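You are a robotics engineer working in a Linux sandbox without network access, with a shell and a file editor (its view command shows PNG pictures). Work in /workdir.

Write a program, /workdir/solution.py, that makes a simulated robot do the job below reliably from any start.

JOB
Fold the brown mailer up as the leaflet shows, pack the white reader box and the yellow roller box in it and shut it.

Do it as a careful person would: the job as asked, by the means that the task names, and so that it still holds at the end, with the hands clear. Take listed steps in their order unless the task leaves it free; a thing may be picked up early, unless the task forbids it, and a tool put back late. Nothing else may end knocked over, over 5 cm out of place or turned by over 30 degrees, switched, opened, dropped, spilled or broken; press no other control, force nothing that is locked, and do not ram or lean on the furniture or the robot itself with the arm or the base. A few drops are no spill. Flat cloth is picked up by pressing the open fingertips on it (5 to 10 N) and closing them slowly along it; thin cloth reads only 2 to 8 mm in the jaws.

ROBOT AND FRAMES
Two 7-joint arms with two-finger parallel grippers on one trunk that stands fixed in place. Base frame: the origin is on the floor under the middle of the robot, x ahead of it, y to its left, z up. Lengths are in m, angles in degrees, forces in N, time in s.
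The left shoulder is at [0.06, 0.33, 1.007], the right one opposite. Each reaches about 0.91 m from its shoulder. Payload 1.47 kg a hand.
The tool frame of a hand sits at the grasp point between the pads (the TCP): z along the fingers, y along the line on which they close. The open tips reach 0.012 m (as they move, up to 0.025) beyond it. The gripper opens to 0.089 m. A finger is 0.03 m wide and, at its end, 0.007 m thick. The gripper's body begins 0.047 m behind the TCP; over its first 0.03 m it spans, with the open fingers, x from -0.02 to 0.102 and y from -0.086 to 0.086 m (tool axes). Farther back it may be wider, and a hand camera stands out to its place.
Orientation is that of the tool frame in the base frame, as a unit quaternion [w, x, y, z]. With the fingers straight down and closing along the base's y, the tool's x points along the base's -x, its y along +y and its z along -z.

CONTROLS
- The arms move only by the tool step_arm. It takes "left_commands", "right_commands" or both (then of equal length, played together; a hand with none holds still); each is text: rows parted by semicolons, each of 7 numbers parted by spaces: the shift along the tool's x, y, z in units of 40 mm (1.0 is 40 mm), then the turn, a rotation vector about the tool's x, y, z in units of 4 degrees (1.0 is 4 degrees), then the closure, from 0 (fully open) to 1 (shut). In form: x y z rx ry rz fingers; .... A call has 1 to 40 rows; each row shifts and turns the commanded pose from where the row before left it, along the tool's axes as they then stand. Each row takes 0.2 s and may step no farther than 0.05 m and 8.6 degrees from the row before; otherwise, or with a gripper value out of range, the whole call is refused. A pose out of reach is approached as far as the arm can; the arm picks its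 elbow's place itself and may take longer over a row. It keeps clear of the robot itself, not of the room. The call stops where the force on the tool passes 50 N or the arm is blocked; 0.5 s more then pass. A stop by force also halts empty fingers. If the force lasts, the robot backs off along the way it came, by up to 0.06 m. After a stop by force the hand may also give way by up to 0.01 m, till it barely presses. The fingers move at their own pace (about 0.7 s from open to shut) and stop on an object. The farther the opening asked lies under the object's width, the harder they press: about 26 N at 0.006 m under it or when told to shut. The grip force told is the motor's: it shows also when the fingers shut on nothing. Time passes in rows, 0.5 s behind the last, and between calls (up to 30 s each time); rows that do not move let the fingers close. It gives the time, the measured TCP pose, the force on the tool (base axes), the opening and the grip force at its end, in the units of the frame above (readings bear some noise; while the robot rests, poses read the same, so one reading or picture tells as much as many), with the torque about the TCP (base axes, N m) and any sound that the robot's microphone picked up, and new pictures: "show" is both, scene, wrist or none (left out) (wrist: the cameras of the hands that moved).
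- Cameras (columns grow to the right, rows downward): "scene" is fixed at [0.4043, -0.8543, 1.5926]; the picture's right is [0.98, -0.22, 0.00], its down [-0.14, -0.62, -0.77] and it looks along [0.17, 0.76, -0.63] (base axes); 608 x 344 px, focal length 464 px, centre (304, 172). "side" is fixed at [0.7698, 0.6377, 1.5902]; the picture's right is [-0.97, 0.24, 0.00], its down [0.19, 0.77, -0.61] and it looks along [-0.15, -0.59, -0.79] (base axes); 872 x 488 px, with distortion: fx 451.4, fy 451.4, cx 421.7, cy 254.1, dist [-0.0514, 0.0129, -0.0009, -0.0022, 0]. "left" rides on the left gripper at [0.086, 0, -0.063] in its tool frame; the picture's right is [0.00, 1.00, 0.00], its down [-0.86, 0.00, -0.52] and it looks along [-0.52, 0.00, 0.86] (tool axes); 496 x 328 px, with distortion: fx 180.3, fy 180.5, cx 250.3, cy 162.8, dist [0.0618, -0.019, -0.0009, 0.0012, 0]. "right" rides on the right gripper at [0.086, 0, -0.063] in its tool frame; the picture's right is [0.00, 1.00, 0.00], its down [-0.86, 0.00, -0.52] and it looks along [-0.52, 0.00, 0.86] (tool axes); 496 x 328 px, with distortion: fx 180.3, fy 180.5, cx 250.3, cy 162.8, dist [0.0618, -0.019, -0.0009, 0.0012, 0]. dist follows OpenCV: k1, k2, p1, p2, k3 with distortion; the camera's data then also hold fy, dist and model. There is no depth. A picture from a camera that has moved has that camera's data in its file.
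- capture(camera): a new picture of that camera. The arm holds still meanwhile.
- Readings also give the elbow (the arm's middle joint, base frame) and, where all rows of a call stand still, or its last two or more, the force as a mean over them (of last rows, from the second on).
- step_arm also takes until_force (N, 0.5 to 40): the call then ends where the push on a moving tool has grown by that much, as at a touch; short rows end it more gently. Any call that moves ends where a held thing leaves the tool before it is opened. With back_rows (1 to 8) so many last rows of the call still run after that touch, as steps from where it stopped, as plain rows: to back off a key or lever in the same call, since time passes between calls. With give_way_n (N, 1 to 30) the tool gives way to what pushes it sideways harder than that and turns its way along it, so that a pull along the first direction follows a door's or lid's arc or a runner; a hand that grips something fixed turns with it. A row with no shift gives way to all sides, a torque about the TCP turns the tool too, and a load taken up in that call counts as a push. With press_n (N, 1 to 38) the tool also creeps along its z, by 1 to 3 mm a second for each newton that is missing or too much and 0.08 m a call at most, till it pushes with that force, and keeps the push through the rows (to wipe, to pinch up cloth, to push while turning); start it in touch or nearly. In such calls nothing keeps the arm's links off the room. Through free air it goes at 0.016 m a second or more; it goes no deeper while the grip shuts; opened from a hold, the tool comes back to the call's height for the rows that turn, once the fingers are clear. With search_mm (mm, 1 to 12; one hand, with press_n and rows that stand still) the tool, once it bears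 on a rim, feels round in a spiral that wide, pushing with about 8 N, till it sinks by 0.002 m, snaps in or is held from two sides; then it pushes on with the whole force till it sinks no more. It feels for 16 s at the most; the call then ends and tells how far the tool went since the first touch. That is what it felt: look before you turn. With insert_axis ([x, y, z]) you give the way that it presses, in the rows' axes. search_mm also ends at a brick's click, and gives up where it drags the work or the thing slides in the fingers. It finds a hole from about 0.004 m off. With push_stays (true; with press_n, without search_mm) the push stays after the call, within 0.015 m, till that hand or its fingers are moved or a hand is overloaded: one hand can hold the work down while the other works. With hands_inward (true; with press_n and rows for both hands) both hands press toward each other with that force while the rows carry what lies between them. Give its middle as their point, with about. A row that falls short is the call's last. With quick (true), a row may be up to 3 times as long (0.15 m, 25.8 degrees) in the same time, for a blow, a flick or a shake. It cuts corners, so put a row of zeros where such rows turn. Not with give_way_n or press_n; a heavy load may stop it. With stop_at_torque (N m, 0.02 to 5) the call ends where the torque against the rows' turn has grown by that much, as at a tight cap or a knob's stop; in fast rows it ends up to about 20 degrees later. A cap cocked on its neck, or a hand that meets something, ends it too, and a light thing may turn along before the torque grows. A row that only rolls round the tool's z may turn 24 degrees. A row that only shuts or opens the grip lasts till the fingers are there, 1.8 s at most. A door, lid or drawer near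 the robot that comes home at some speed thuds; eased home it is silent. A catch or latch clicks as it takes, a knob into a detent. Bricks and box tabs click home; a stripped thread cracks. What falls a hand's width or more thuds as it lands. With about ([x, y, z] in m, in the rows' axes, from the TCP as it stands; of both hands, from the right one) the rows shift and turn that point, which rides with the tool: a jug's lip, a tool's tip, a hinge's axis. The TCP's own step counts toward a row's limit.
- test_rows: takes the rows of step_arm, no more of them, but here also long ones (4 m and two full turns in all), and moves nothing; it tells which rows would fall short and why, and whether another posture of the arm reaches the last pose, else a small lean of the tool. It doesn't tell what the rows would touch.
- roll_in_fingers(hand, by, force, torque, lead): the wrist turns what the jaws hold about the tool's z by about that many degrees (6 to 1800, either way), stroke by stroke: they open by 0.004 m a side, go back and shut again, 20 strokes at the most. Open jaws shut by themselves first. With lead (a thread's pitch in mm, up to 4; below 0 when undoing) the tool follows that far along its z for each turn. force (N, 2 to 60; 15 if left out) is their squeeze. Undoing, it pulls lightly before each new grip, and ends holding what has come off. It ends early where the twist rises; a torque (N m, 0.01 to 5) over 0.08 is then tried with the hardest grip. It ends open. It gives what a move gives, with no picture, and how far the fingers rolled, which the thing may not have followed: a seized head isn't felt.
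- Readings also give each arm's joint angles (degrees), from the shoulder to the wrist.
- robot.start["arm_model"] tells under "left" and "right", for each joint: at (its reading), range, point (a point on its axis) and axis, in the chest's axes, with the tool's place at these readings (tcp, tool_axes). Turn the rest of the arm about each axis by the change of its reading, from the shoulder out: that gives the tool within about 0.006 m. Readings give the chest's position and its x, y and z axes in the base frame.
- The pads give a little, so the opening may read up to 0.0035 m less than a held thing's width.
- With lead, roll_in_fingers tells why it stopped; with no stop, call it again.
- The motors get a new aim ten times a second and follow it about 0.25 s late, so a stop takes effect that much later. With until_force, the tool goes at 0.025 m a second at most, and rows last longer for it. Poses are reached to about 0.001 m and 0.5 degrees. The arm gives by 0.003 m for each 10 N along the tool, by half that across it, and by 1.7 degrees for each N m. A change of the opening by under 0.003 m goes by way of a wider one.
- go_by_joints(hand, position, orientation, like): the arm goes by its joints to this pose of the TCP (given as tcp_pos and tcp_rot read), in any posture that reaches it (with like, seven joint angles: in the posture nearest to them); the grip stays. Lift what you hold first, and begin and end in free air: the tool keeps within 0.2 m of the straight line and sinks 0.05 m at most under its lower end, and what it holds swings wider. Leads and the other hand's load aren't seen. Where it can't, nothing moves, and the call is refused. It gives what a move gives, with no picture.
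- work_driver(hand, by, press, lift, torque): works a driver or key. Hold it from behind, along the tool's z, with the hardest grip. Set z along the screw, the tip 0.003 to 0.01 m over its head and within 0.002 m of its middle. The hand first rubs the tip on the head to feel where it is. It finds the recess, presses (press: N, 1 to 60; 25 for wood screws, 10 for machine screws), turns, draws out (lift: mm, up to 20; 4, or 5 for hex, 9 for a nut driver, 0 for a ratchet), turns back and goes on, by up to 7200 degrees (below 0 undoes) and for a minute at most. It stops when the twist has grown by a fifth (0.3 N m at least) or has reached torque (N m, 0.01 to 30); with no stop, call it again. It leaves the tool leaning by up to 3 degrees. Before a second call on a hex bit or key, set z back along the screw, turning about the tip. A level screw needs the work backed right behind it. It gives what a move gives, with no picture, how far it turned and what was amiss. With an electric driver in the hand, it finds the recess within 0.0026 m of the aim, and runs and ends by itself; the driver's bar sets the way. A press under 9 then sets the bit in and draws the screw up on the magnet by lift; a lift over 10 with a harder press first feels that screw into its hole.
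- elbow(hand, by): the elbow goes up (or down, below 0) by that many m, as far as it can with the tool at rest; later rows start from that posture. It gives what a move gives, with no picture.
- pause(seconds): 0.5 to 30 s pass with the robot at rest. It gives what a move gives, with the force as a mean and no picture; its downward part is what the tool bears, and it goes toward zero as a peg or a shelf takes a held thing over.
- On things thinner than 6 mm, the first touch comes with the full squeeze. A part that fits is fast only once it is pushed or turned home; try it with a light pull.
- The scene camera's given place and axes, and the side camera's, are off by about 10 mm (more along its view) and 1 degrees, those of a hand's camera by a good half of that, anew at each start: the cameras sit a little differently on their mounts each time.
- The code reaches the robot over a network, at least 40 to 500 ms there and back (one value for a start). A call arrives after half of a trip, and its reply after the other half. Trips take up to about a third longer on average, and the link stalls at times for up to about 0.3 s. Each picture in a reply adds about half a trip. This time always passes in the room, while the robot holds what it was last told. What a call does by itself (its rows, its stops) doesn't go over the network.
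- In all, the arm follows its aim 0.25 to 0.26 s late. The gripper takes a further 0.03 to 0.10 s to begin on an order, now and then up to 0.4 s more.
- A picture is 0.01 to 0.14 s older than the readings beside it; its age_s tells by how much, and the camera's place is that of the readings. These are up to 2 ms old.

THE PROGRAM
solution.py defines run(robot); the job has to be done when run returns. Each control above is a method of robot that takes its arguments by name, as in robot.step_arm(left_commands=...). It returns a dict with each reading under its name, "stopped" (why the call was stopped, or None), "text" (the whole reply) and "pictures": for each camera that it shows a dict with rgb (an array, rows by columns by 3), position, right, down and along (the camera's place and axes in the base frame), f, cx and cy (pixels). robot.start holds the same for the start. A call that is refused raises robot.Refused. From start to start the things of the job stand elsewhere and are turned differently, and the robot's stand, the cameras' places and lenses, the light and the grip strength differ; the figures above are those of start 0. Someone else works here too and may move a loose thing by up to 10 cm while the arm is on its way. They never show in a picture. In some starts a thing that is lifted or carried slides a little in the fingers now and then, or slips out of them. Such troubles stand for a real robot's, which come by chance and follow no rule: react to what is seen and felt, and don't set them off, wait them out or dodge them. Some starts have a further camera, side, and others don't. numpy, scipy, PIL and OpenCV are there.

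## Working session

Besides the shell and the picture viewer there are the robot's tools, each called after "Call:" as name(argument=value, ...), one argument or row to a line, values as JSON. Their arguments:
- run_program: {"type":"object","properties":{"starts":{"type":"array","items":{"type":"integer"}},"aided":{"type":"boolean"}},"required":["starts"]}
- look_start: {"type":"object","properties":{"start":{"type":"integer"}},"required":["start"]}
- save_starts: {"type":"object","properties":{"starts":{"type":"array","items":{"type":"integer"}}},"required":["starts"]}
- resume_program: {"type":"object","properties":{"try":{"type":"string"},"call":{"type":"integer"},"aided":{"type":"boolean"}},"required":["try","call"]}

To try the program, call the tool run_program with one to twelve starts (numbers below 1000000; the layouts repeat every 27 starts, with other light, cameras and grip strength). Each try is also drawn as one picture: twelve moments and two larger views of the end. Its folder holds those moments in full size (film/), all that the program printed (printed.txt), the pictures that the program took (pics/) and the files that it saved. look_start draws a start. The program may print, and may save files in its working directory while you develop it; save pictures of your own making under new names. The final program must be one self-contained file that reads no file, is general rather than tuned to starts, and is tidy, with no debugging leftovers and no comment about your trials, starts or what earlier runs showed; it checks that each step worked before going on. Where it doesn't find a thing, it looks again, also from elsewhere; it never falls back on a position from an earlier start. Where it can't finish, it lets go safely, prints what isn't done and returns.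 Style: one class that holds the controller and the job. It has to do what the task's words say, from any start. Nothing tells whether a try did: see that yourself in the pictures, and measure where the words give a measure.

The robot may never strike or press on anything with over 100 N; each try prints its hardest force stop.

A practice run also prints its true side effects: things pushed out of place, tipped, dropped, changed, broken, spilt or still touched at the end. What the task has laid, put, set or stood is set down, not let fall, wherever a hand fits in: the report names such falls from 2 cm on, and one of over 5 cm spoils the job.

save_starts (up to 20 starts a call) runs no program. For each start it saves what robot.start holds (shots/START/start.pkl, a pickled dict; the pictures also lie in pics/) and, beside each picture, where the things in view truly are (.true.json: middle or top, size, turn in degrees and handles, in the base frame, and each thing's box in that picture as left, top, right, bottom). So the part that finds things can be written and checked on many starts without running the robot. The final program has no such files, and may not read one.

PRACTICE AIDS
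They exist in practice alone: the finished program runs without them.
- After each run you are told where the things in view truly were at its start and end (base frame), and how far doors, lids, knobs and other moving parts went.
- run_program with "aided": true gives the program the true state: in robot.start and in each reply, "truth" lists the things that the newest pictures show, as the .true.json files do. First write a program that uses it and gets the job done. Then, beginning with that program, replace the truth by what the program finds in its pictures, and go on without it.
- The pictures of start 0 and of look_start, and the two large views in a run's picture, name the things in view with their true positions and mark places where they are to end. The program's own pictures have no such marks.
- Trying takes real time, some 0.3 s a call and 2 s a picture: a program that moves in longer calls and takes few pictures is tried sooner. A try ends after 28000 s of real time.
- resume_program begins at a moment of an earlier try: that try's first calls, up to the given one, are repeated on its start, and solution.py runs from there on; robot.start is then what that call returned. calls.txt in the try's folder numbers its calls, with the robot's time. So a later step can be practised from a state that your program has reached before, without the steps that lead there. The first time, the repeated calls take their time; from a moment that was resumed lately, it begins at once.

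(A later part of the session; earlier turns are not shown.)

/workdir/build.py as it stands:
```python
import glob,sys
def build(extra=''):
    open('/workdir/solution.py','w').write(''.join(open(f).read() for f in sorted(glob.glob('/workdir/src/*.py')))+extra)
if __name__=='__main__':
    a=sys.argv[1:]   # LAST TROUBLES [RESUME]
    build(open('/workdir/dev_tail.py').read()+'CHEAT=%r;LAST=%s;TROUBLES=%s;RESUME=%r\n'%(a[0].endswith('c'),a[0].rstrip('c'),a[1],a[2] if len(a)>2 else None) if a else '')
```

Call:
resume_program(
  try="119_start3028",
  call=203,
  aided=true,
)

```text
start 3028: the program ran to its end; ended at 394 s after 12 calls; force stops 0; side effects: spares is still touched; spares left front ear is still touched; spares left back ear is still touched; spares left side is still touched; picture: runs/124_start3028/film.png
truly, at the start (base frame, m): brown mailer middle [0.514, 0.111, 0.741], turned -93.0 degrees; white reader box middle [0.703, -0.194, 0.749], turned 62.0 degrees; brown mailer inside top [0.518, 0.11, 0.743], turned -93.0 degrees; yellow roller box middle [0.736, 0.317, 0.749], turned 137.0 degrees; cover sheet middle [0.56, 0.67, 0.776], turned 0.0 degrees; sheet rest middle [0.56, 0.67, 0.757], turned 0.0 degrees; red keypad box middle [0.503, 0.412, 0.749], turned -91.0 degrees; blue battery middle [0.538, -0.269, 0.749], turned -64.0 degrees; short divider middle [0.4, 0.97, 0.756], turned -90.0 degrees; short divider middle [0.43, 0.97, 0.756], turned -90.0 degrees; green display box middle [0.405, -0.256, 0.749], turned -71.0 degrees
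truly, at the end (base frame, m): brown mailer middle [0.485, 0.072, 0.742], turned -91.0 degrees; white reader box middle [0.703, -0.194, 0.749], turned 62.0 degrees; brown mailer inside top [0.489, 0.071, 0.743], turned -91.0 degrees; yellow roller box middle [0.736, 0.317, 0.749], turned 137.0 degrees; brown mailer left front ear middle [0.456, 0.166, 0.77], turned to 92.2 degrees (shut 90.0, open 0.0); brown mailer left back ear middle [0.519, 0.165, 0.771], turned to 92.1 degrees (shut 90.0, open 0.0); brown mailer left outer wall middle [0.488, 0.198, 0.755], turned to 25.6 degrees (shut 90.0, open 0.0); brown mailer left wall top middle [0.488, 0.228, 0.769], turned to 1.1 degrees (shut 90.0, open 0.0); brown mailer left inner wall middle [0.489, 0.258, 0.785], turned to 1.2 degrees (shut 90.0, open 0.0); brown mailer front wall middle [0.429, 0.073, 0.772], turned to 91.3 degrees (shut 90.0, open 0.0); brown mailer left lid wing middle [0.546, 0.18, 0.858], turned to 0.7 degrees (shut 90.0, open 0.0); brown mailer back wall middle [0.542, 0.07, 0.772], turned to 88.6 degrees (shut 90.0, open 0.0); brown mailer lid middle [0.544, 0.071, 0.858], turned to 0.2 degrees (shut 90.0, open 0.0); brown mailer right lid wing middle [0.542, -0.039, 0.858], turned to 0.2 degrees (shut 90.0, open 0.0); brown mailer right inner wall middle [0.483, -0.02, 0.774], turned to 99.4 degrees (shut 90.0, open 0.0); brown mailer right wall top middle [0.483, -0.023, 0.804], turned to 79.8 degrees (shut 90.0, open 0.0)
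truly, parts that move: brown mailer right front ear turns from 90 (shut) to 0 (open) degrees: 89.6 at the start, 89.5 to 89.6 on the way, 89.5 at the end; brown mailer left front ear turns from 90 (shut) to 0 (open) degrees: 92.2 at the start, 92.2 to 92.2 on the way, 92.2 at the end; brown mailer right inner wall turns from 90 (shut) to 0 (open) degrees: 110.3 at the start, 99.4 to 110.3 on the way, 99.4 at the end; brown mailer right outer wall turns from 90 (shut) to 0 (open) degrees: 90 at the start, 89.7 to 90 on the way, 89.7 at the end; brown mailer left back ear turns from 90 (shut) to 0 (open) degrees: 92.2 at the start, 92.1 to 92.2 on the way, 92.1 at the end; brown mailer left outer wall turns from 90 (shut) to 0 (open) degrees: 25.6 at the start, 25.6 to 25.6 on the way, 25.6 at the end; brown mailer right wall top turns from 90 (shut) to 0 (open) degrees: 69.8 at the start, 69.8 to 79.9 on the way, 79.8 at the end; brown mailer left wall top turns from 90 (shut) to 0 (open) degrees: 1.2 at the start, 1.1 to 1.2 on the way, 1.1 at the end
```

```bash
cd /workdir; cp /tmp/sol_117.py solution.py; cat runs/124_start3028/log.txt | cut -c1-200
```

```text
start [ 96.1 -31.2  14.7] [ 6.2 -5.1 31.2] 9.4 27.8
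 381.0 drag_wall:1309 R [ 96.1 -31.   14.3] 9 F[ 9.6 -7.1 39.2] L [-92.   -0.6   5.2] 3 F[-3.  -0.1 21.6] G28,24 rfe90 lfe92 riw110 row90 lbe92 low26 rwt70 lwt1 liw1 fw91 llw1 bw89
 382.2 drag_wall:1309 R [ 96.  -30.7  12.3] 9 F[10.1 -7.4 38.1] L [-92.1  -0.6   5.2] 3 F[-2.3  0.6 21.3] G28,24 rfe90 lfe92 riw109 row90 lbe92 low26 rwt72 lwt1 liw1 fw91 llw1 bw89
 383.5 drag_wall:1309 R [ 96.1 -30.   10.5] 9 F[10.1 -7.4 38.9] L [-92.1  -0.6   5.2] 3 F[-2.4  0.5 21.1] G27,24 rfe90 lfe92 riw107 row90 lbe92 low26 rwt73 lwt1 liw1 fw91 llw1 bw89
 384.8 drag_wall:1309 R [ 96.  -29.8  10. ] 9 F[ 9.9 -6.4 38.9] L [-92.1  -0.5   5.2] 3 F[-2.6  0.8 22. ] G28,24 rfe90 lfe92 riw105 row90 lbe92 low26 rwt75 lwt1 liw1 fw91 llw1 bw89
 386.1 drag_wall:1309 R [ 95.7 -29.7   8.7] 9 F[ 8.7 -7.4 39.1] L [-92.2  -0.5   5.2] 3 F[-3.   1.2 21. ] G27,24 rfe90 lfe92 riw104 row90 lbe92 low26 rwt77 lwt1 liw1 fw91 llw1 bw89
 387.4 drag_wall:1309 R [ 95.8 -29.2   6.9] 9 F[11.1 -6.8 39.6] L [-92.2  -0.5   5.2] 3 F[-2.4  1.  22.5] G28,24 rfe90 lfe92 row90 riw102 lbe92 low26 rwt79 lwt1 liw1 fw91 llw1 bw89
 388.6 drag_wall:1309 R [ 95.8 -29.    5.1] 9 F[10.8 -6.1 39.4] L [-92.3  -0.5   5.2] 3 F[-3.2  1.  21.3] G28,24 rfe90 lfe92 row90 riw100 lbe92 low26 rwt80 lwt1 liw1 fw91 llw1 bw89 
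   !! heard: click, click
 390.5 latch:1322 R [ 94.1 -32.1  69.2] 22 F[-0.7  0.3  0.1] L [-92.2  -0.5   5.2] 3 F[-2.6 -0.7 23.1] G0,24 lfe92 lbe92 low26 rwt80 lwt1 rfe90 riw99 row90 liw1 fw91 llw1
 391.6 latch:1328 R [ 94.8 -42.5 119.1] 22 F[ 0.9 -0.5 -0.8] L [-92.2  -0.5   5.2] 3 F[-2.5 -1.1 22.6] G0,24 lfe92 lbe92 low26 lwt1 rwt80 liw1 fw91 llw1 bw89 rfe90 riw99
 393.3 latch:1329 R [200.3 -26.3 206.3] 22 F[-0.4 -0.  -0.2] L [-92.2  -0.5   5.2] 3 F[-2.4 -0.4 22.8] G0,24 lfe92 lbe92 low26 lwt1 liw1 fw91 llw1 bw89 riw99 rfe90
   TRUE lfe92 lbe92 low26 lwt1 liw1 fw91 llw1 bw89 riw99 rfe90 rwt80
```

```bash
cd /workdir; for f in $(ls -d runs/09*/log.txt runs/1[01]*/log.txt runs/08[2-9]*/log.txt 2>/dev/null); do if grep -q " drag_ears:" $f; then python - $f <<'E'
import sys,re
o=[]
for l in open(sys.argv[1]):
    m=re.match(r'\s*(\S+) (drag_ears|pinch_ears):(\d+) R \[(.*?)\] (\d+) F\[(.*?)\].* G(\d+)',l)
    if m and (m[2]=='drag_ears' or not o): o.append('%s/%s'%(m[4].split()[2],m[6].split()[2])); g=m[7]
    elif '!! stopped' in l and o and 'limit' in l: o.append('STOP')
print(sys.argv[1][5:19],'G'+g,' '.join(o))
E
fi; done; cat runs/1[01]*/printed.txt | grep Trying | cut -c1-150 | sort | uniq -c
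```

```text
082_start2997/ G25 34.1/0.6 34./14.3 33.9/24.1 32.4/30.7 23.4/31.4 12.9/32.7 6./36.4
082_start3002/ G25 34.6/1.4 34.5/13. 34.2/25.6 34.1/33.1 28.6/32.9 22.8/33.5 15.8/33.5 9.3/32.7 5.9/38.
082_start3003/ G25 33.3/-0.6 33.3/14.8 33.1/24.9 29.5/30.5 21.7/30.8 12.1/30.9 6.2/36.1
082_start3005/ G24 34.2/-1.6 34./14.6 33.6/23.6 29.7/30.5 20.5/28.3 9.8/28.3 5.6/37.9
082_start3006/ G26 32.8/0.2 32.6/12.9 32.2/23.9 27.7/28.6 15.4/27.5 5.9/33.4
082_start3007/ G19 34.5/-0.6 34.3/13.9 29./19.8 10.2/19.9 5.2/38.2
082_start3008/ G25 34./0.7 33.8/13.8 33.5/24.2 26.6/27.2 10.2/25.6 5.4/37.4
082_start3009/ G25 34.2/0. 34./13.9 33.9/25.2 29.3/28.7 18./28. 6.2/31.9
082_start3010/ G17 34.2/-0.5 34.1/12.4 32.3/23.1 18.3/22.7 5.4/35.4
082_start3011/ G25 31./-0.6 30.8/13.7 30.2/25.4 24.5/27.9 11.6/29.6 5.6/37.6 STOP
094_start3003/ G26 30.6/0.5 30.4/12.3 29.9/24.1 24.7/28.3 16.1/30.5 7.9/31.7 5.8/37.9
094_start3005/ G25 30.3/0.2 30.2/12.3 29.7/24.2 25.3/29.2 17.3/33.8 8.1/32.7 5.6/37.5
094_start3008/ G24 29.4/0. 29.4/12.1 28.3/23.1 19.8/26.1 5.6/32.9
094_start3010/ G18 30.2/0.7 29.7/12.7 26.5/21.6 10.2/20.7 5.4/39.9
118_start3028/ G25 33.2/0.5 32.9/13.7 32.6/26. 28.7/29.8 18.2/29.7 10.8/-0.3 STOP
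      1 Trying to fold up the front wall: the arm was stopped: stopped in row 3 (left hand): the force on the tool passed its limit at 50 N (the readings are 
      2 Trying to roll in the right wall: the right ears do not come down
      1 Trying to roll in the right wall: the right wall has sprung open
      1 Trying to roll in the right wall: the right wall is not rolled in
      1 Trying to stand the walls upright: the arm was stopped: stopped in row 3 (right hand): the force on the tool passed its limit at 50 N (the readings ar
      1 Trying to stand the walls upright: the back wall stands at only 70 degrees
```

```bash
cd /workdir; python build.py; python -m py_compile solution.py && echo ok; awk 'length>120' solution.py | wc -l; diff /tmp/sol_117.py solution.py; cp solution.py /tmp/sol_125.py; rm -rf /tmp/src_125; cp -r src /tmp/src_125
```

```text
ok
0
1300a1301,1311
>     def drag_wall(self, side):
>         """Press the gripped wall down. Its inner half follows only while the jaws slide on the outer one;
>         so where they stick, the push grows by steps, and at last the grip is eased."""
>         self.press(side, 34, 10)
>         for closure in [1] * 7 + [closure_for(self.opening(side) - 6)] * 2:
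>             if self.clicks >= 2 or self.tip(side)[2] < 6.5:
>                 return
>             more = 0.3 * max(44 - self.force(side)[2], 0)
>             self.move({side: [self.here(side, (0, 0, -more * share), closure) for share in (0.5, 1, 1)]},
>                       until_force=15)
> 
1310,1311c1321,1322
<             self.press(side, 34, 10)
<             self.move({side: [above(20, 1), above(20, 0.75), above(20, 0.75), above(75, 0.75)]})
---
>             self.drag_wall(side)
>             self.move({side: [above(20, self.closure[side]), above(20, 0.75), above(20, 0.75), above(75, 0.75)]})
```

Call:
run_program(
  starts=[3040,3041,3042,3043,3044,3045,3046,3047,3048,3049,3050,3051],
)

```text
start 3040: the program ran to its end; ended at 679 s after 369 calls; force stops 0; side effects: none; picture: runs/125_start3040/film.png
truly, at the start (base frame, m): brown mailer middle [0.45, -0.04, 0.741], turned -103.0 degrees; white reader box middle [0.631, -0.291, 0.749], turned 25.0 degrees; brown mailer inside top [0.454, -0.041, 0.743], turned -103.0 degrees; yellow roller box middle [0.653, 0.212, 0.749], turned -100.0 degrees; brown mailer left inner wall middle [0.493, 0.151, 0.741], turned to 0.0 degrees (shut 90.0, open 0.0); brown mailer left wall top middle [0.486, 0.119, 0.741], turned to 0.0 degrees (shut 90.0, open 0.0); brown mailer left outer wall middle [0.478, 0.086, 0.741], turned to -0.0 degrees (shut 90.0, open 0.0); red keypad box middle [0.418, 0.31, 0.749], turned -65.0 degrees; brown mailer left front ear middle [0.393, 0.096, 0.741], turned to -0.0 degrees (shut 90.0, open 0.0); spare printer module middle [0.554, 0.304, 0.756], turned -80.0 degrees; brown mailer left back ear middle [0.56, 0.058, 0.741], turned to 0.0 degrees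 (shut 90.0, open 0.0); brown mailer right inner wall middle [0.408, -0.232, 0.741], turned to 0.0 degrees (shut 90.0, open 0.0); brown mailer right wall top middle [0.415, -0.199, 0.741], turned to 0.0 degrees (shut 90.0, open 0.0); brown mailer right outer wall middle [0.422, -0.166, 0.741], turned to -0.0 degrees (shut 90.0, open 0.0); brown mailer right front ear middle [0.341, -0.139, 0.741], turned to -0.0 degrees (shut 90.0, open 0.0); brown mailer right back ear middle [0.508, -0.176, 0.741], turned to 0.0 degrees (shut 90.0, open 0.0)
truly, at the end (base frame, m): brown mailer middle [0.451, -0.034, 0.741], turned -92.0 degrees; white reader box middle [0.451, -0.064, 0.752], turned -2.0 degrees; brown mailer inside top [0.455, -0.034, 0.743], turned -92.0 degrees; yellow roller box middle [0.456, -0.007, 0.752], turned 179.0 degrees; brown mailer right wall top middle [0.448, -0.129, 0.803], turned to 83.5 degrees (shut 90.0, open 0.0); brown mailer left wall top middle [0.454, 0.061, 0.803], turned to 80.9 degrees (shut 90.0, open 0.0); brown mailer right outer wall middle [0.448, -0.133, 0.772], turned to 89.6 degrees (shut 90.0, open 0.0); brown mailer right lid wing middle [0.449, -0.122, 0.778], turned to 89.0 degrees (shut 90.0, open 0.0); brown mailer right front ear middle [0.416, -0.128, 0.771], turned to 89.5 degrees (shut 90.0, open 0.0); brown mailer right inner wall middle [0.448, -0.126, 0.773], turned to 95.8 degrees (shut 90.0, open 0.0); brown mailer left front ear middle [0.422, 0.062, 0.771], turned to 89.5 degrees (shut 90.0, open 0.0); brown mailer left outer wall middle [0.454, 0.064, 0.772], turned to 89.6 degrees (shut 90.0, open 0.0); brown mailer left lid wing middle [0.454, 0.053, 0.778], turned to 89.0 degrees (shut 90.0, open 0.0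); brown mailer left inner wall middle [0.454, 0.057, 0.774], turned to 98.3 degrees (shut 90.0, open 0.0); brown mailer right back ear middle [0.479, -0.13, 0.77], turned to 89.5 degrees (shut 90.0, open 0.0); brown mailer left back ear middle [0.485, 0.06, 0.77], turned to 89.5 degrees (shut 90.0, open 0.0)
truly, parts that move: brown mailer left inner wall turns from 90 (shut) to 0 (open) degrees: 0 at the start, 0 to 110 on the way, 98.3 at the end; brown mailer left wall top turns from 90 (shut) to 0 (open) degrees: 0 at the start, -0.2 to 99 on the way, 80.9 at the end; brown mailer left outer wall turns from 90 (shut) to 0 (open) degrees: -0 at the start, -1.7 to 92.5 on the way, 89.6 at the end; brown mailer left front ear turns from 90 (shut) to 0 (open) degrees: -0 at the start, -18.1 to 146.9 on the way, 89.5 at the end; brown mailer left back ear turns from 90 (shut) to 0 (open) degrees: 0 at the start, -4.3 to 146.9 on the way, 89.5 at the end; brown mailer right inner wall turns from 90 (shut) to 0 (open) degrees: 0 at the start, 0 to 109.6 on the way, 95.8 at the end; brown mailer right wall top turns from 90 (shut) to 0 (open) degrees: 0 at the start, 0 to 98.9 on the way, 83.5 at the end; brown mailer right outer wall turns from 90 (shut) to 0 (open) degrees: -0 at the start, -0 to 91.3 on the way, 89.6 at the end
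Trying to pack the yellow roller box: the yellow roller box has slipped from the fingers
The mailer is folded, packed and shut.

start 3041: the program ran to its end; ended at 642 s after 334 calls; force stops 0; side effects: none; picture: runs/125_start3041/film.png
truly, at the start (base frame, m): brown mailer middle [0.538, 0.066, 0.741], turned -116.0 degrees; white reader box middle [0.76, -0.212, 0.749], turned 151.0 degrees; brown mailer inside top [0.541, 0.064, 0.743], turned -116.0 degrees; yellow roller box middle [0.84, 0.272, 0.749], turned -24.0 degrees; red keypad box middle [0.472, 0.351, 0.749], turned -114.0 degrees; brown mailer left front ear middle [0.512, 0.211, 0.741], turned to -0.0 degrees (shut 90.0, open 0.0); spare printer module middle [0.601, 0.367, 0.756], turned -69.0 degrees; brown mailer left wall top middle [0.608, 0.213, 0.741], turned to 0.0 degrees (shut 90.0, open 0.0); brown mailer left inner wall middle [0.622, 0.243, 0.741], turned to 0.0 degrees (shut 90.0, open 0.0); brown mailer left outer wall middle [0.593, 0.182, 0.741], turned to -0.0 degrees (shut 90.0, open 0.0); brown mailer front wall middle [0.459, 0.103, 0.741], turned to 0.0 degrees (shut 90.0, open 0.0); brown mailer left back ear middle [0.667, 0.137, 0.741], turned to 0.0 degrees (shut 90.0, open 0.0); brown mailer back wall middle [0.616, 0.028, 0.741], turned to -0.0 degrees (shut 90.0, open 0.0); brown mailer right front ear middle [0.409, -0.005, 0.741], turned to -0.0 degrees (shut 90.0, open 0.0); brown mailer left lid wing middle [0.741, 0.09, 0.741], turned to 0.0 degrees (shut 90.0, open 0.0); cover sheet middle [0.61, 0.62, 0.776], turned 0.0 degrees
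truly, at the end (base frame, m): brown mailer middle [0.497, 0.05, 0.741], turned -99.0 degrees; white reader box middle [0.494, 0.02, 0.752], turned 171.0 degrees; brown mailer inside top [0.501, 0.05, 0.743], turned -99.0 degrees; yellow roller box middle [0.503, 0.073, 0.752], turned -9.0 degrees; brown mailer right wall top middle [0.482, -0.044, 0.803], turned to 82.3 degrees (shut 90.0, open 0.0); brown mailer left wall top middle [0.512, 0.144, 0.803], turned to 82.5 degrees (shut 90.0, open 0.0); brown mailer right outer wall middle [0.481, -0.047, 0.772], turned to 89.6 degrees (shut 90.0, open 0.0); brown mailer right lid wing middle [0.484, -0.036, 0.778], turned to 89.0 degrees (shut 90.0, open 0.0); brown mailer right inner wall middle [0.483, -0.04, 0.773], turned to 97.0 degrees (shut 90.0, open 0.0); brown mailer left front ear middle [0.48, 0.149, 0.771], turned to 89.5 degrees (shut 90.0, open 0.0); brown mailer right back ear middle [0.512, -0.049, 0.77], turned to 89.5 degrees (shut 90.0, open 0.0); brown mailer right front ear middle [0.45, -0.039, 0.771], turned to 89.5 degrees (shut 90.0, open 0.0); brown mailer left outer wall middle [0.512, 0.148, 0.772], turned to 89.6 degrees (shut 90.0, open 0.0); brown mailer left lid wing middle [0.511, 0.136, 0.778], turned to 89.0 degrees (shut 90.0, open 0.0); brown mailer left inner wall middle [0.511, 0.14, 0.773], turned to 96.8 degrees (shut 90.0, open 0.0); green display box middle [0.51, -0.227, 0.749], turned -97.0 degrees
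truly, parts that move: brown mailer left front ear turns from 90 (shut) to 0 (open) degrees: -0 at the start, -13.2 to 147.3 on the way, 89.5 at the end; brown mailer left wall top turns from 90 (shut) to 0 (open) degrees: 0 at the start, -0.2 to 99.1 on the way, 82.5 at the end; brown mailer left inner wall turns from 90 (shut) to 0 (open) degrees: 0 at the start, 0 to 110.3 on the way, 96.8 at the end; brown mailer left outer wall turns from 90 (shut) to 0 (open) degrees: -0 at the start, -0.5 to 90.5 on the way, 89.6 at the end; brown mailer front wall turns from 90 (shut) to 0 (open) degrees: 0 at the start, 0 to 142.2 on the way, 89.1 at the end; brown mailer left back ear turns from 90 (shut) to 0 (open) degrees: 0 at the start, -4.3 to 148.6 on the way, 89.5 at the end; brown mailer back wall turns from 90 (shut) to 0 (open) degrees: -0 at the start, -0.1 to 139.2 on the way, 91.2 at the end; brown mailer right front ear turns from 90 (shut) to 0 (open) degrees: -0 at the start, -13.2 to 144.2 on the way, 89.5 at the end
The mailer is folded, packed and shut.

start 3042: the program ran to its end; ended at 647 s after 357 calls; force stops 0; side effects: none; picture: runs/125_start3042/film.png
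truly, at the start (base frame, m): brown mailer middle [0.461, 0.033, 0.741], turned -118.0 degrees; white reader box middle [0.71, -0.218, 0.749], turned 77.0 degrees; brown mailer inside top [0.465, 0.031, 0.743], turned -118.0 degrees; yellow roller box middle [0.741, 0.22, 0.749], turned 11.0 degrees; red keypad box middle [0.442, 0.291, 0.749], turned -72.0 degrees; brown mailer left front ear middle [0.442, 0.179, 0.741], turned to -0.0 degrees (shut 90.0, open 0.0); brown mailer left inner wall middle [0.554, 0.206, 0.741], turned to 0.0 degrees (shut 90.0, open 0.0); brown mailer left wall top middle [0.538, 0.177, 0.741], turned to 0.0 degrees (shut 90.0, open 0.0); brown mailer left outer wall middle [0.522, 0.147, 0.741], turned to -0.0 degrees (shut 90.0, open 0.0); spare printer module middle [0.56, 0.376, 0.756], turned -57.0 degrees; brown mailer left back ear middle [0.593, 0.099, 0.741], turned to 0.0 degrees (shut 90.0, open 0.0); brown mailer front wall middle [0.385, 0.074, 0.741], turned to 0.0 degrees (shut 90.0, open 0.0); brown mailer right back ear middle [0.48, -0.113, 0.741], turned to 0.0 degrees (shut 90.0, open 0.0); brown mailer right wall top middle [0.384, -0.11, 0.741], turned to 0.0 degrees (shut 90.0, open 0.0); brown mailer right outer wall middle [0.4, -0.081, 0.741], turned to -0.0 degrees (shut 90.0, open 0.0); brown mailer right inner wall middle [0.369, -0.14, 0.741], turned to 0.0 degrees (shut 90.0, open 0.0)
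truly, at the end (base frame, m): brown mailer middle [0.503, 0.056, 0.741], turned -108.0 degrees; white reader box middle [0.495, 0.028, 0.752], turned -18.0 degrees; brown mailer inside top [0.507, 0.055, 0.743], turned -108.0 degrees; yellow roller box middle [0.514, 0.079, 0.752], turned -18.0 degrees; brown mailer right wall top middle [0.474, -0.034, 0.803], turned to 82.9 degrees (shut 90.0, open 0.0); brown mailer left wall top middle [0.532, 0.147, 0.803], turned to 81.0 degrees (shut 90.0, open 0.0); brown mailer right outer wall middle [0.473, -0.038, 0.772], turned to 89.6 degrees (shut 90.0, open 0.0); brown mailer right lid wing middle [0.477, -0.027, 0.778], turned to 89.0 degrees (shut 90.0, open 0.0); brown mailer right back ear middle [0.503, -0.044, 0.77], turned to 89.5 degrees (shut 90.0, open 0.0); brown mailer right inner wall middle [0.475, -0.031, 0.773], turned to 96.4 degrees (shut 90.0, open 0.0); brown mailer left front ear middle [0.501, 0.157, 0.771], turned to 89.5 degrees (shut 90.0, open 0.0); red keypad box middle [0.442, 0.291, 0.749], turned -72.0 degrees; brown mailer right front ear middle [0.444, -0.025, 0.771], turned to 89.5 degrees (shut 90.0, open 0.0); brown mailer left lid wing middle [0.53, 0.139, 0.778], turned to 89.0 degrees (shut 90.0, open 0.0); brown mailer left outer wall middle [0.533, 0.15, 0.772], turned to 89.6 degrees (shut 90.0, open 0.0); green display box middle [0.497, -0.226, 0.749], turned -87.0 degrees
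truly, parts that move: brown mailer left front ear turns from 90 (shut) to 0 (open) degrees: -0 at the start, -14.9 to 147.9 on the way, 89.5 at the end; brown mailer left inner wall turns from 90 (shut) to 0 (open) degrees: 0 at the start, 0 to 109.7 on the way, 98.3 at the end; brown mailer left wall top turns from 90 (shut) to 0 (open) degrees: 0 at the start, -0.2 to 99 on the way, 81 at the end; brown mailer left outer wall turns from 90 (shut) to 0 (open) degrees: -0 at the start, -0 to 90.6 on the way, 89.6 at the end; brown mailer left back ear turns from 90 (shut) to 0 (open) degrees: 0 at the start, -4.1 to 147.9 on the way, 89.5 at the end; brown mailer front wall turns from 90 (shut) to 0 (open) degrees: 0 at the start, 0 to 142.9 on the way, 89.1 at the end; brown mailer right back ear turns from 90 (shut) to 0 (open) degrees: 0 at the start, -4.1 to 147.2 on the way, 89.5 at the end; brown mailer right wall top turns from 90 (shut) to 0 (open) degrees: 0 at the start, 0 to 99 on the way, 82.9 at the end
Trying to raise the right side flap: the right outer wall stands at only 2 degrees
The mailer is folded, packed and shut.

start 3043: the program ran to its end; ended at 691 s after 335 calls; force stops 0; side effects: none; picture: runs/125_start3043/film.png
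truly, at the start (base frame, m): brown mailer middle [0.536, 0.055, 0.741], turned -102.0 degrees; white reader box middle [0.74, -0.265, 0.749], turned -59.0 degrees; brown mailer inside top [0.54, 0.054, 0.743], turned -102.0 degrees; yellow roller box middle [0.785, 0.282, 0.749], turned -109.0 degrees; cover sheet middle [0.61, 0.62, 0.776], turned 0.0 degrees; sheet rest middle [0.61, 0.62, 0.757], turned 0.0 degrees; short divider middle [0.45, 0.92, 0.756], turned -90.0 degrees; short divider middle [0.48, 0.92, 0.756], turned -90.0 degrees; red keypad box middle [0.556, 0.357, 0.749], turned -105.0 degrees; short divider middle [0.51, 0.92, 0.756], turned -90.0 degrees; divider rack middle [0.495, 0.92, 0.746], turned -90.0 degrees; green display box middle [0.535, -0.299, 0.749], turned -108.0 degrees
truly, at the end (base frame, m): brown mailer middle [0.495, 0.041, 0.741], turned -92.0 degrees; white reader box middle [0.495, 0.012, 0.752], turned -2.0 degrees; brown mailer inside top [0.499, 0.041, 0.743], turned -92.0 degrees; yellow roller box middle [0.499, 0.066, 0.752], turned 178.0 degrees; brown mailer right wall top middle [0.492, -0.054, 0.803], turned to 83.0 degrees (shut 90.0, open 0.0); brown mailer left wall top middle [0.498, 0.136, 0.803], turned to 82.0 degrees (shut 90.0, open 0.0); brown mailer right outer wall middle [0.492, -0.058, 0.772], turned to 89.6 degrees (shut 90.0, open 0.0); brown mailer right lid wing middle [0.493, -0.047, 0.778], turned to 89.0 degrees (shut 90.0, open 0.0); brown mailer right front ear middle [0.46, -0.053, 0.771], turned to 89.5 degrees (shut 90.0, open 0.0); brown mailer right inner wall middle [0.492, -0.051, 0.773], turned to 96.3 degrees (shut 90.0, open 0.0); brown mailer left front ear middle [0.466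, 0.137, 0.771], turned to 89.5 degrees (shut 90.0, open 0.0); brown mailer left outer wall middle [0.498, 0.139, 0.772], turned to 89.6 degrees (shut 90.0, open 0.0); brown mailer left lid wing middle [0.498, 0.128, 0.778], turned to 89.0 degrees (shut 90.0, open 0.0); brown mailer left inner wall middle [0.498, 0.132, 0.773], turned to 97.2 degrees (shut 90.0, open 0.0); brown mailer right back ear middle [0.523, -0.055, 0.77], turned to 89.5 degrees (shut 90.0, open 0.0); brown mailer left back ear middle [0.528, 0.135, 0.77], turned to 89.5 degrees (shut 90.0, open 0.0)
truly, parts that move: brown mailer right inner wall turns from 90 (shut) to 0 (open) degrees: 0 at the start, 0 to 109.5 on the way, 96.3 at the end; brown mailer right wall top turns from 90 (shut) to 0 (open) degrees: 0 at the start, 0 to 98.1 on the way, 83 at the end; brown mailer right outer wall turns from 90 (shut) to 0 (open) degrees: -0 at the start, -0 to 90.6 on the way, 89.6 at the end; brown mailer right front ear turns from 90 (shut) to 0 (open) degrees: -0 at the start, -11 to 147.8 on the way, 89.5 at the end; brown mailer right back ear turns from 90 (shut) to 0 (open) degrees: 0 at the start, -4.4 to 147.5 on the way, 89.5 at the end; brown mailer right lid wing turns from 90 (shut) to 0 (open) degrees: 0 at the start, -15.7 to 158.2 on the way, 89 at the end; brown mailer front wall turns from 90 (shut) to 0 (open) degrees: 0 at the start, 0 to 141 on the way, 89.1 at the end; brown mailer left front ear turns from 90 (shut) to 0 (open) degrees: -0 at the start, -11 to 146.9 on the way, 89.5 at the end
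The mailer is folded, packed and shut.

start 3044: the program ran to its end; ended at 680 s after 337 calls; force stops 0; side effects: none; picture: runs/125_start3044/film.png
truly, at the start (base frame, m): brown mailer middle [0.485, -0.08, 0.742], turned -26.0 degrees; white reader box middle [0.587, -0.321, 0.749], turned 26.0 degrees; brown mailer inside top [0.487, -0.077, 0.743], turned -26.0 degrees; yellow roller box middle [0.63, 0.359, 0.749], turned -174.0 degrees; cover sheet middle [0.46, 0.62, 0.776], turned 0.0 degrees; green display box middle [0.364, -0.255, 0.749], turned -103.0 degrees; sheet rest middle [0.46, 0.62, 0.757], turned 0.0 degrees; blue battery middle [0.483, -0.271, 0.749], turned -122.0 degrees; brown mailer front wall middle [0.447, -0.158, 0.742], turned to -0.0 degrees (shut 90.0, open 0.0); brown mailer left front ear middle [0.34, -0.104, 0.742], turned to -0.0 degrees (shut 90.0, open 0.0); brown mailer right front ear middle [0.555, -0.21, 0.742], turned to -0.0 degrees (shut 90.0, open 0.0); brown mailer left outer wall middle [0.369, -0.023, 0.742], turned to 0.0 degrees (shut 90.0, open 0.0); brown mailer right outer wall middle [0.601, -0.137, 0.742], turned to 0.0 degrees (shut 90.0, open 0.0); brown mailer left wall top middle [0.339, -0.008, 0.742], turned to -0.0 degrees (shut 90.0, open 0.0); brown mailer right wall top middle [0.631, -0.152, 0.742], turned to -0.0 degrees (shut 90.0, open 0.0); brown mailer back wall middle [0.524, -0.002, 0.742], turned to 0.0 degrees (shut 90.0, open 0.0)
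truly, at the end (base frame, m): brown mailer middle [0.403, 0.018, 0.741], turned -87.0 degrees; white reader box middle [0.41, -0.011, 0.752], turned 4.0 degrees; brown mailer inside top [0.407, 0.018, 0.743], turned -87.0 degrees; yellow roller box middle [0.401, 0.043, 0.752], turned 3.0 degrees; brown mailer right wall top middle [0.408, -0.077, 0.803], turned to 82.8 degrees (shut 90.0, open 0.0); brown mailer left wall top middle [0.397, 0.113, 0.803], turned to 82.5 degrees (shut 90.0, open 0.0); brown mailer right front ear middle [0.376, -0.079, 0.771], turned to 89.5 degrees (shut 90.0, open 0.0); brown mailer right outer wall middle [0.409, -0.08, 0.772], turned to 89.6 degrees (shut 90.0, open 0.0); brown mailer right lid wing middle [0.408, -0.069, 0.778], turned to 89.0 degrees (shut 90.0, open 0.0); brown mailer right inner wall middle [0.408, -0.073, 0.773], turned to 96.5 degrees (shut 90.0, open 0.0); brown mailer left outer wall middle [0.397, 0.116, 0.772], turned to 89.6 degrees (shut 90.0, open 0.0); brown mailer left lid wing middle [0.398, 0.105, 0.778], turned to 89.0 degrees (shut 90.0, open 0.0); brown mailer left inner wall middle [0.397, 0.109, 0.773], turned to 96.8 degrees (shut 90.0, open 0.0); brown mailer left front ear middle [0.365, 0.111, 0.771], turned to 89.5 degrees (shut 90.0, open 0.0); green display box middle [0.364, -0.255, 0.749], turned -103.0 degrees; brown mailer right back ear middle [0.439, -0.075, 0.77], turned to 89.5 degrees (shut 90.0, open 0.0)
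truly, parts that move: brown mailer front wall turns from 90 (shut) to 0 (open) degrees: -0 at the start, -0 to 142.2 on the way, 89.1 at the end; brown mailer left front ear turns from 90 (shut) to 0 (open) degrees: -0 at the start, -13.3 to 147 on the way, 89.5 at the end; brown mailer right front ear turns from 90 (shut) to 0 (open) degrees: -0 at the start, -13.3 to 143.9 on the way, 89.5 at the end; brown mailer left outer wall turns from 90 (shut) to 0 (open) degrees: 0 at the start, -0.2 to 90.4 on the way, 89.6 at the end; brown mailer right outer wall turns from 90 (shut) to 0 (open) degrees: 0 at the start, 0 to 90.6 on the way, 89.6 at the end; brown mailer left wall top turns from 90 (shut) to 0 (open) degrees: -0 at the start, -0.2 to 99 on the way, 82.5 at the end; brown mailer right wall top turns from 90 (shut) to 0 (open) degrees: -0 at the start, -0 to 99 on the way, 82.8 at the end; brown mailer back wall turns from 90 (shut) to 0 (open) degrees: 0 at the start, 0 to 139.3 on the way, 91.2 at the end
The mailer is folded, packed and shut.

start 3045: the program ran to its end; ended at 581 s after 334 calls; force stops 0; side effects: none; picture: runs/125_start3045/film.png
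truly, at the start (base frame, m): brown mailer middle [0.459, 0.015, 0.741], turned -100.0 degrees; white reader box middle [0.54, -0.377, 0.749], turned 156.0 degrees; brown mailer inside top [0.463, 0.015, 0.743], turned -100.0 degrees; yellow roller box middle [0.611, 0.243, 0.749], turned -39.0 degrees; brown mailer left inner wall middle [0.494, 0.208, 0.741], turned to 0.0 degrees (shut 90.0, open 0.0); brown mailer left wall top middle [0.488, 0.176, 0.741], turned to 0.0 degrees (shut 90.0, open 0.0); brown mailer left outer wall middle [0.482, 0.142, 0.741], turned to -0.0 degrees (shut 90.0, open 0.0); red keypad box middle [0.395, 0.298, 0.749], turned -66.0 degrees; spare printer module middle [0.538, 0.345, 0.756], turned -93.0 degrees; brown mailer left front ear middle [0.396, 0.149, 0.741], turned to -0.0 degrees (shut 90.0, open 0.0); brown mailer left back ear middle [0.565, 0.118, 0.741], turned to 0.0 degrees (shut 90.0, open 0.0); brown mailer right inner wall middle [0.424, -0.178, 0.741], turned to 0.0 degrees (shut 90.0, open 0.0); brown mailer right wall top middle [0.43, -0.145, 0.741], turned to 0.0 degrees (shut 90.0, open 0.0); brown mailer left lid wing middle [0.649, 0.092, 0.741], turned to 0.0 degrees (shut 90.0, open 0.0); brown mailer right outer wall middle [0.436, -0.112, 0.741], turned to -0.0 degrees (shut 90.0, open 0.0); brown mailer front wall middle [0.374, 0.031, 0.741], turned to 0.0 degrees (shut 90.0, open 0.0)
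truly, at the end (base frame, m): brown mailer middle [0.44, 0.004, 0.741], turned -96.0 degrees; white reader box middle [0.436, -0.025, 0.752], turned 175.0 degrees; brown mailer inside top [0.444, 0.003, 0.743], turned -96.0 degrees; yellow roller box middle [0.446, 0.03, 0.752], turned -6.0 degrees; brown mailer right wall top middle [0.43, -0.091, 0.803], turned to 82.5 degrees (shut 90.0, open 0.0); brown mailer left wall top middle [0.45, 0.098, 0.803], turned to 81.7 degrees (shut 90.0, open 0.0); brown mailer right outer wall middle [0.429, -0.094, 0.772], turned to 89.6 degrees (shut 90.0, open 0.0); brown mailer right lid wing middle [0.431, -0.083, 0.778], turned to 89.0 degrees (shut 90.0, open 0.0); brown mailer right inner wall middle [0.43, -0.087, 0.773], turned to 96.8 degrees (shut 90.0, open 0.0); brown mailer right front ear middle [0.397, -0.087, 0.771], turned to 89.5 degrees (shut 90.0, open 0.0); brown mailer left front ear middle [0.418, 0.102, 0.771], turned to 89.5 degrees (shut 90.0, open 0.0); brown mailer left outer wall middle [0.451, 0.102, 0.772], turned to 89.6 degrees (shut 90.0, open 0.0); brown mailer left lid wing middle [0.45, 0.091, 0.778], turned to 89.0 degrees (shut 90.0, open 0.0); brown mailer right back ear middle [0.46, -0.094, 0.77], turned to 89.5 degrees (shut 90.0, open 0.0); brown mailer left inner wall middle [0.45, 0.095, 0.773], turned to 97.5 degrees (shut 90.0, open 0.0); brown mailer left back ear middle [0.481, 0.095, 0.77], turned to 89.5 degrees (shut 90.0, open 0.0)
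truly, parts that move: brown mailer left inner wall turns from 90 (shut) to 0 (open) degrees: 0 at the start, 0 to 110.3 on the way, 97.5 at the end; brown mailer left wall top turns from 90 (shut) to 0 (open) degrees: 0 at the start, -0.2 to 98.9 on the way, 81.7 at the end; brown mailer left outer wall turns from 90 (shut) to 0 (open) degrees: -0 at the start, -0 to 90.7 on the way, 89.6 at the end; brown mailer left front ear turns from 90 (shut) to 0 (open) degrees: -0 at the start, -14 to 147.5 on the way, 89.5 at the end; brown mailer left back ear turns from 90 (shut) to 0 (open) degrees: 0 at the start, -4.2 to 147.8 on the way, 89.5 at the end; brown mailer right inner wall turns from 90 (shut) to 0 (open) degrees: 0 at the start, 0 to 110.2 on the way, 96.8 at the end; brown mailer right wall top turns from 90 (shut) to 0 (open) degrees: 0 at the start, 0 to 98.9 on the way, 82.5 at the end; brown mailer left lid wing turns from 90 (shut) to 0 (open) degrees: 0 at the start, 0 to 158.4 on the way, 89 at the end
The mailer is folded, packed and shut.

start 3046: the program ran to its end; ended at 674 s after 334 calls; force stops 0; side effects: none; picture: runs/125_start3046/film.png
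truly, at the start (base frame, m): brown mailer middle [0.485, 0.101, 0.741], turned -81.0 degrees; white reader box middle [0.663, -0.079, 0.749], turned -125.0 degrees; brown mailer inside top [0.489, 0.102, 0.743], turned -81.0 degrees; yellow roller box middle [0.667, 0.337, 0.749], turned -172.0 degrees; brown mailer left inner wall middle [0.455, 0.295, 0.741], turned to 0.0 degrees (shut 90.0, open 0.0); brown mailer left wall top middle [0.46, 0.262, 0.741], turned to 0.0 degrees (shut 90.0, open 0.0); red keypad box middle [0.383, 0.375, 0.749], turned -60.0 degrees; brown mailer left outer wall middle [0.465, 0.229, 0.741], turned to -0.0 degrees (shut 90.0, open 0.0); spare printer module middle [0.549, 0.383, 0.756], turned -87.0 degrees; brown mailer left front ear middle [0.382, 0.206, 0.741], turned to -0.0 degrees (shut 90.0, open 0.0); brown mailer left back ear middle [0.551, 0.233, 0.741], turned to 0.0 degrees (shut 90.0, open 0.0); brown mailer left lid wing middle [0.639, 0.236, 0.741], turned to 0.0 degrees (shut 90.0, open 0.0); brown mailer front wall middle [0.399, 0.088, 0.741], turned to 0.0 degrees (shut 90.0, open 0.0); brown mailer back wall middle [0.571, 0.115, 0.741], turned to -0.0 degrees (shut 90.0, open 0.0); brown mailer lid middle [0.655, 0.128, 0.741], turned to -0.0 degrees (shut 90.0, open 0.0); brown mailer right front ear middle [0.419, -0.031, 0.741], turned to -0.0 degrees (shut 90.0, open 0.0)
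truly, at the end (base frame, m): brown mailer middle [0.477, 0.1, 0.741], turned -93.0 degrees; white reader box middle [0.476, 0.07, 0.752], turned 176.0 degrees; brown mailer inside top [0.481, 0.1, 0.743], turned -93.0 degrees; yellow roller box middle [0.48, 0.124, 0.752], turned -4.0 degrees; brown mailer right wall top middle [0.472, 0.005, 0.803], turned to 83.2 degrees (shut 90.0, open 0.0); brown mailer left wall top middle [0.482, 0.195, 0.803], turned to 81.8 degrees (shut 90.0, open 0.0); brown mailer right outer wall middle [0.472, 0.002, 0.772], turned to 89.6 degrees (shut 90.0, open 0.0); brown mailer right lid wing middle [0.473, 0.013, 0.778], turned to 89.0 degrees (shut 90.0, open 0.0); brown mailer right inner wall middle [0.472, 0.009, 0.773], turned to 96.1 degrees (shut 90.0, open 0.0); brown mailer right front ear middle [0.44, 0.007, 0.771], turned to 89.5 degrees (shut 90.0, open 0.0); brown mailer left front ear middle [0.45, 0.197, 0.771], turned to 89.5 degrees (shut 90.0, open 0.0); brown mailer left outer wall middle [0.482, 0.198, 0.772], turned to 89.6 degrees (shut 90.0, open 0.0); brown mailer left lid wing middle [0.482, 0.187, 0.778], turned to 89.0 degrees (shut 90.0, open 0.0); brown mailer left inner wall middle [0.482, 0.191, 0.773], turned to 97.4 degrees (shut 90.0, open 0.0); brown mailer right back ear middle [0.503, 0.003, 0.77], turned to 89.5 degrees (shut 90.0, open 0.0); green display box middle [0.381, -0.144, 0.749], turned -98.0 degrees
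truly, parts that move: brown mailer left inner wall turns from 90 (shut) to 0 (open) degrees: 0 at the start, 0 to 109.9 on the way, 97.4 at the end; brown mailer left wall top turns from 90 (shut) to 0 (open) degrees: 0 at the start, -0.2 to 98.9 on the way, 81.8 at the end; brown mailer left outer wall turns from 90 (shut) to 0 (open) degrees: -0 at the start, -0 to 90.6 on the way, 89.6 at the end; brown mailer left front ear turns from 90 (shut) to 0 (open) degrees: -0 at the start, -13 to 146.6 on the way, 89.5 at the end; brown mailer left back ear turns from 90 (shut) to 0 (open) degrees: 0 at the start, -3.4 to 147.3 on the way, 89.5 at the end; brown mailer left lid wing turns from 90 (shut) to 0 (open) degrees: 0 at the start, 0 to 155.7 on the way, 89 at the end; brown mailer front wall turns from 90 (shut) to 0 (open) degrees: 0 at the start, 0 to 142 on the way, 89.1 at the end; brown mailer back wall turns from 90 (shut) to 0 (open) degrees: -0 at the start, -0.1 to 138.5 on the way, 91.2 at the end
The mailer is folded, packed and shut.

start 3047: the program ran to its end; ended at 609 s after 339 calls; force stops 0; side effects: none; picture: runs/125_start3047/film.png
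truly, at the start (base frame, m): brown mailer middle [0.399, 0.017, 0.741], turned -82.0 degrees; white reader box middle [0.59, -0.342, 0.749], turned 76.0 degrees; brown mailer inside top [0.403, 0.018, 0.743], turned -82.0 degrees; yellow roller box middle [0.522, 0.253, 0.749], turned -177.0 degrees; brown mailer right inner wall middle [0.428, -0.177, 0.741], turned to 0.0 degrees (shut 90.0, open 0.0); green display box middle [0.373, -0.324, 0.749], turned -102.0 degrees; brown mailer right wall top middle [0.423, -0.144, 0.741], turned to 0.0 degrees (shut 90.0, open 0.0); brown mailer left wall top middle [0.375, 0.178, 0.741], turned to 0.0 degrees (shut 90.0, open 0.0); brown mailer left inner wall middle [0.37, 0.211, 0.741], turned to 0.0 degrees (shut 90.0, open 0.0); blue battery middle [0.524, -0.26, 0.749], turned -69.0 degrees; brown mailer left outer wall middle [0.38, 0.145, 0.741], turned to -0.0 degrees (shut 90.0, open 0.0); brown mailer right outer wall middle [0.418, -0.111, 0.741], turned to -0.0 degrees (shut 90.0, open 0.0); brown mailer left back ear middle [0.466, 0.148, 0.741], turned to 0.0 degrees (shut 90.0, open 0.0); brown mailer right front ear middle [0.332, -0.114, 0.741], turned to -0.0 degrees (shut 90.0, open 0.0); red keypad box middle [0.368, 0.325, 0.749], turned -112.0 degrees; spare printer module middle [0.497, 0.334, 0.756], turned -78.0 degrees
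truly, at the end (base frame, m): brown mailer middle [0.403, 0.009, 0.741], turned -93.0 degrees; white reader box middle [0.406, -0.021, 0.752], turned -4.0 degrees; brown mailer inside top [0.407, 0.009, 0.743], turned -93.0 degrees; yellow roller box middle [0.407, 0.033, 0.752], turned 176.0 degrees; brown mailer right wall top middle [0.398, -0.086, 0.803], turned to 83.0 degrees (shut 90.0, open 0.0); brown mailer left wall top middle [0.409, 0.104, 0.803], turned to 82.1 degrees (shut 90.0, open 0.0); brown mailer right outer wall middle [0.397, -0.089, 0.772], turned to 89.6 degrees (shut 90.0, open 0.0); brown mailer right lid wing middle [0.399, -0.078, 0.778], turned to 89.0 degrees (shut 90.0, open 0.0); brown mailer right inner wall middle [0.398, -0.082, 0.773], turned to 96.3 degrees (shut 90.0, open 0.0); brown mailer right front ear middle [0.366, -0.084, 0.771], turned to 89.5 degrees (shut 90.0, open 0.0); brown mailer left front ear middle [0.377, 0.106, 0.771], turned to 89.5 degrees (shut 90.0, open 0.0); brown mailer left outer wall middle [0.409, 0.108, 0.772], turned to 89.6 degrees (shut 90.0, open 0.0); brown mailer left lid wing middle [0.409, 0.096, 0.778], turned to 89.0 degrees (shut 90.0, open 0.0); brown mailer left inner wall middle [0.409, 0.1, 0.773], turned to 97.2 degrees (shut 90.0, open 0.0); brown mailer right back ear middle [0.428, -0.088, 0.77], turned to 89.5 degrees (shut 90.0, open 0.0); brown mailer left back ear middle [0.44, 0.102, 0.77], turned to 89.5 degrees (shut 90.0, open 0.0)
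truly, parts that move: brown mailer right inner wall turns from 90 (shut) to 0 (open) degrees: 0 at the start, 0 to 109.3 on the way, 96.3 at the end; brown mailer right wall top turns from 90 (shut) to 0 (open) degrees: 0 at the start, 0 to 99.2 on the way, 83 at the end; brown mailer left wall top turns from 90 (shut) to 0 (open) degrees: 0 at the start, -0.2 to 99.1 on the way, 82.1 at the end; brown mailer left inner wall turns from 90 (shut) to 0 (open) degrees: 0 at the start, 0 to 108.2 on the way, 97.2 at the end; brown mailer left outer wall turns from 90 (shut) to 0 (open) degrees: -0 at the start, -0.3 to 90.8 on the way, 89.6 at the end; brown mailer right outer wall turns from 90 (shut) to 0 (open) degrees: -0 at the start, -0 to 90.6 on the way, 89.6 at the end; brown mailer left back ear turns from 90 (shut) to 0 (open) degrees: 0 at the start, -4.1 to 147.4 on the way, 89.5 at the end; brown mailer right front ear turns from 90 (shut) to 0 (open) degrees: -0 at the start, -15.9 to 146.4 on the way, 89.5 at the end
The mailer is folded, packed and shut.

start 3048: the program ran to its end; ended at 689 s after 368 calls; force stops 0; side effects: none; picture: runs/125_start3048/film.png
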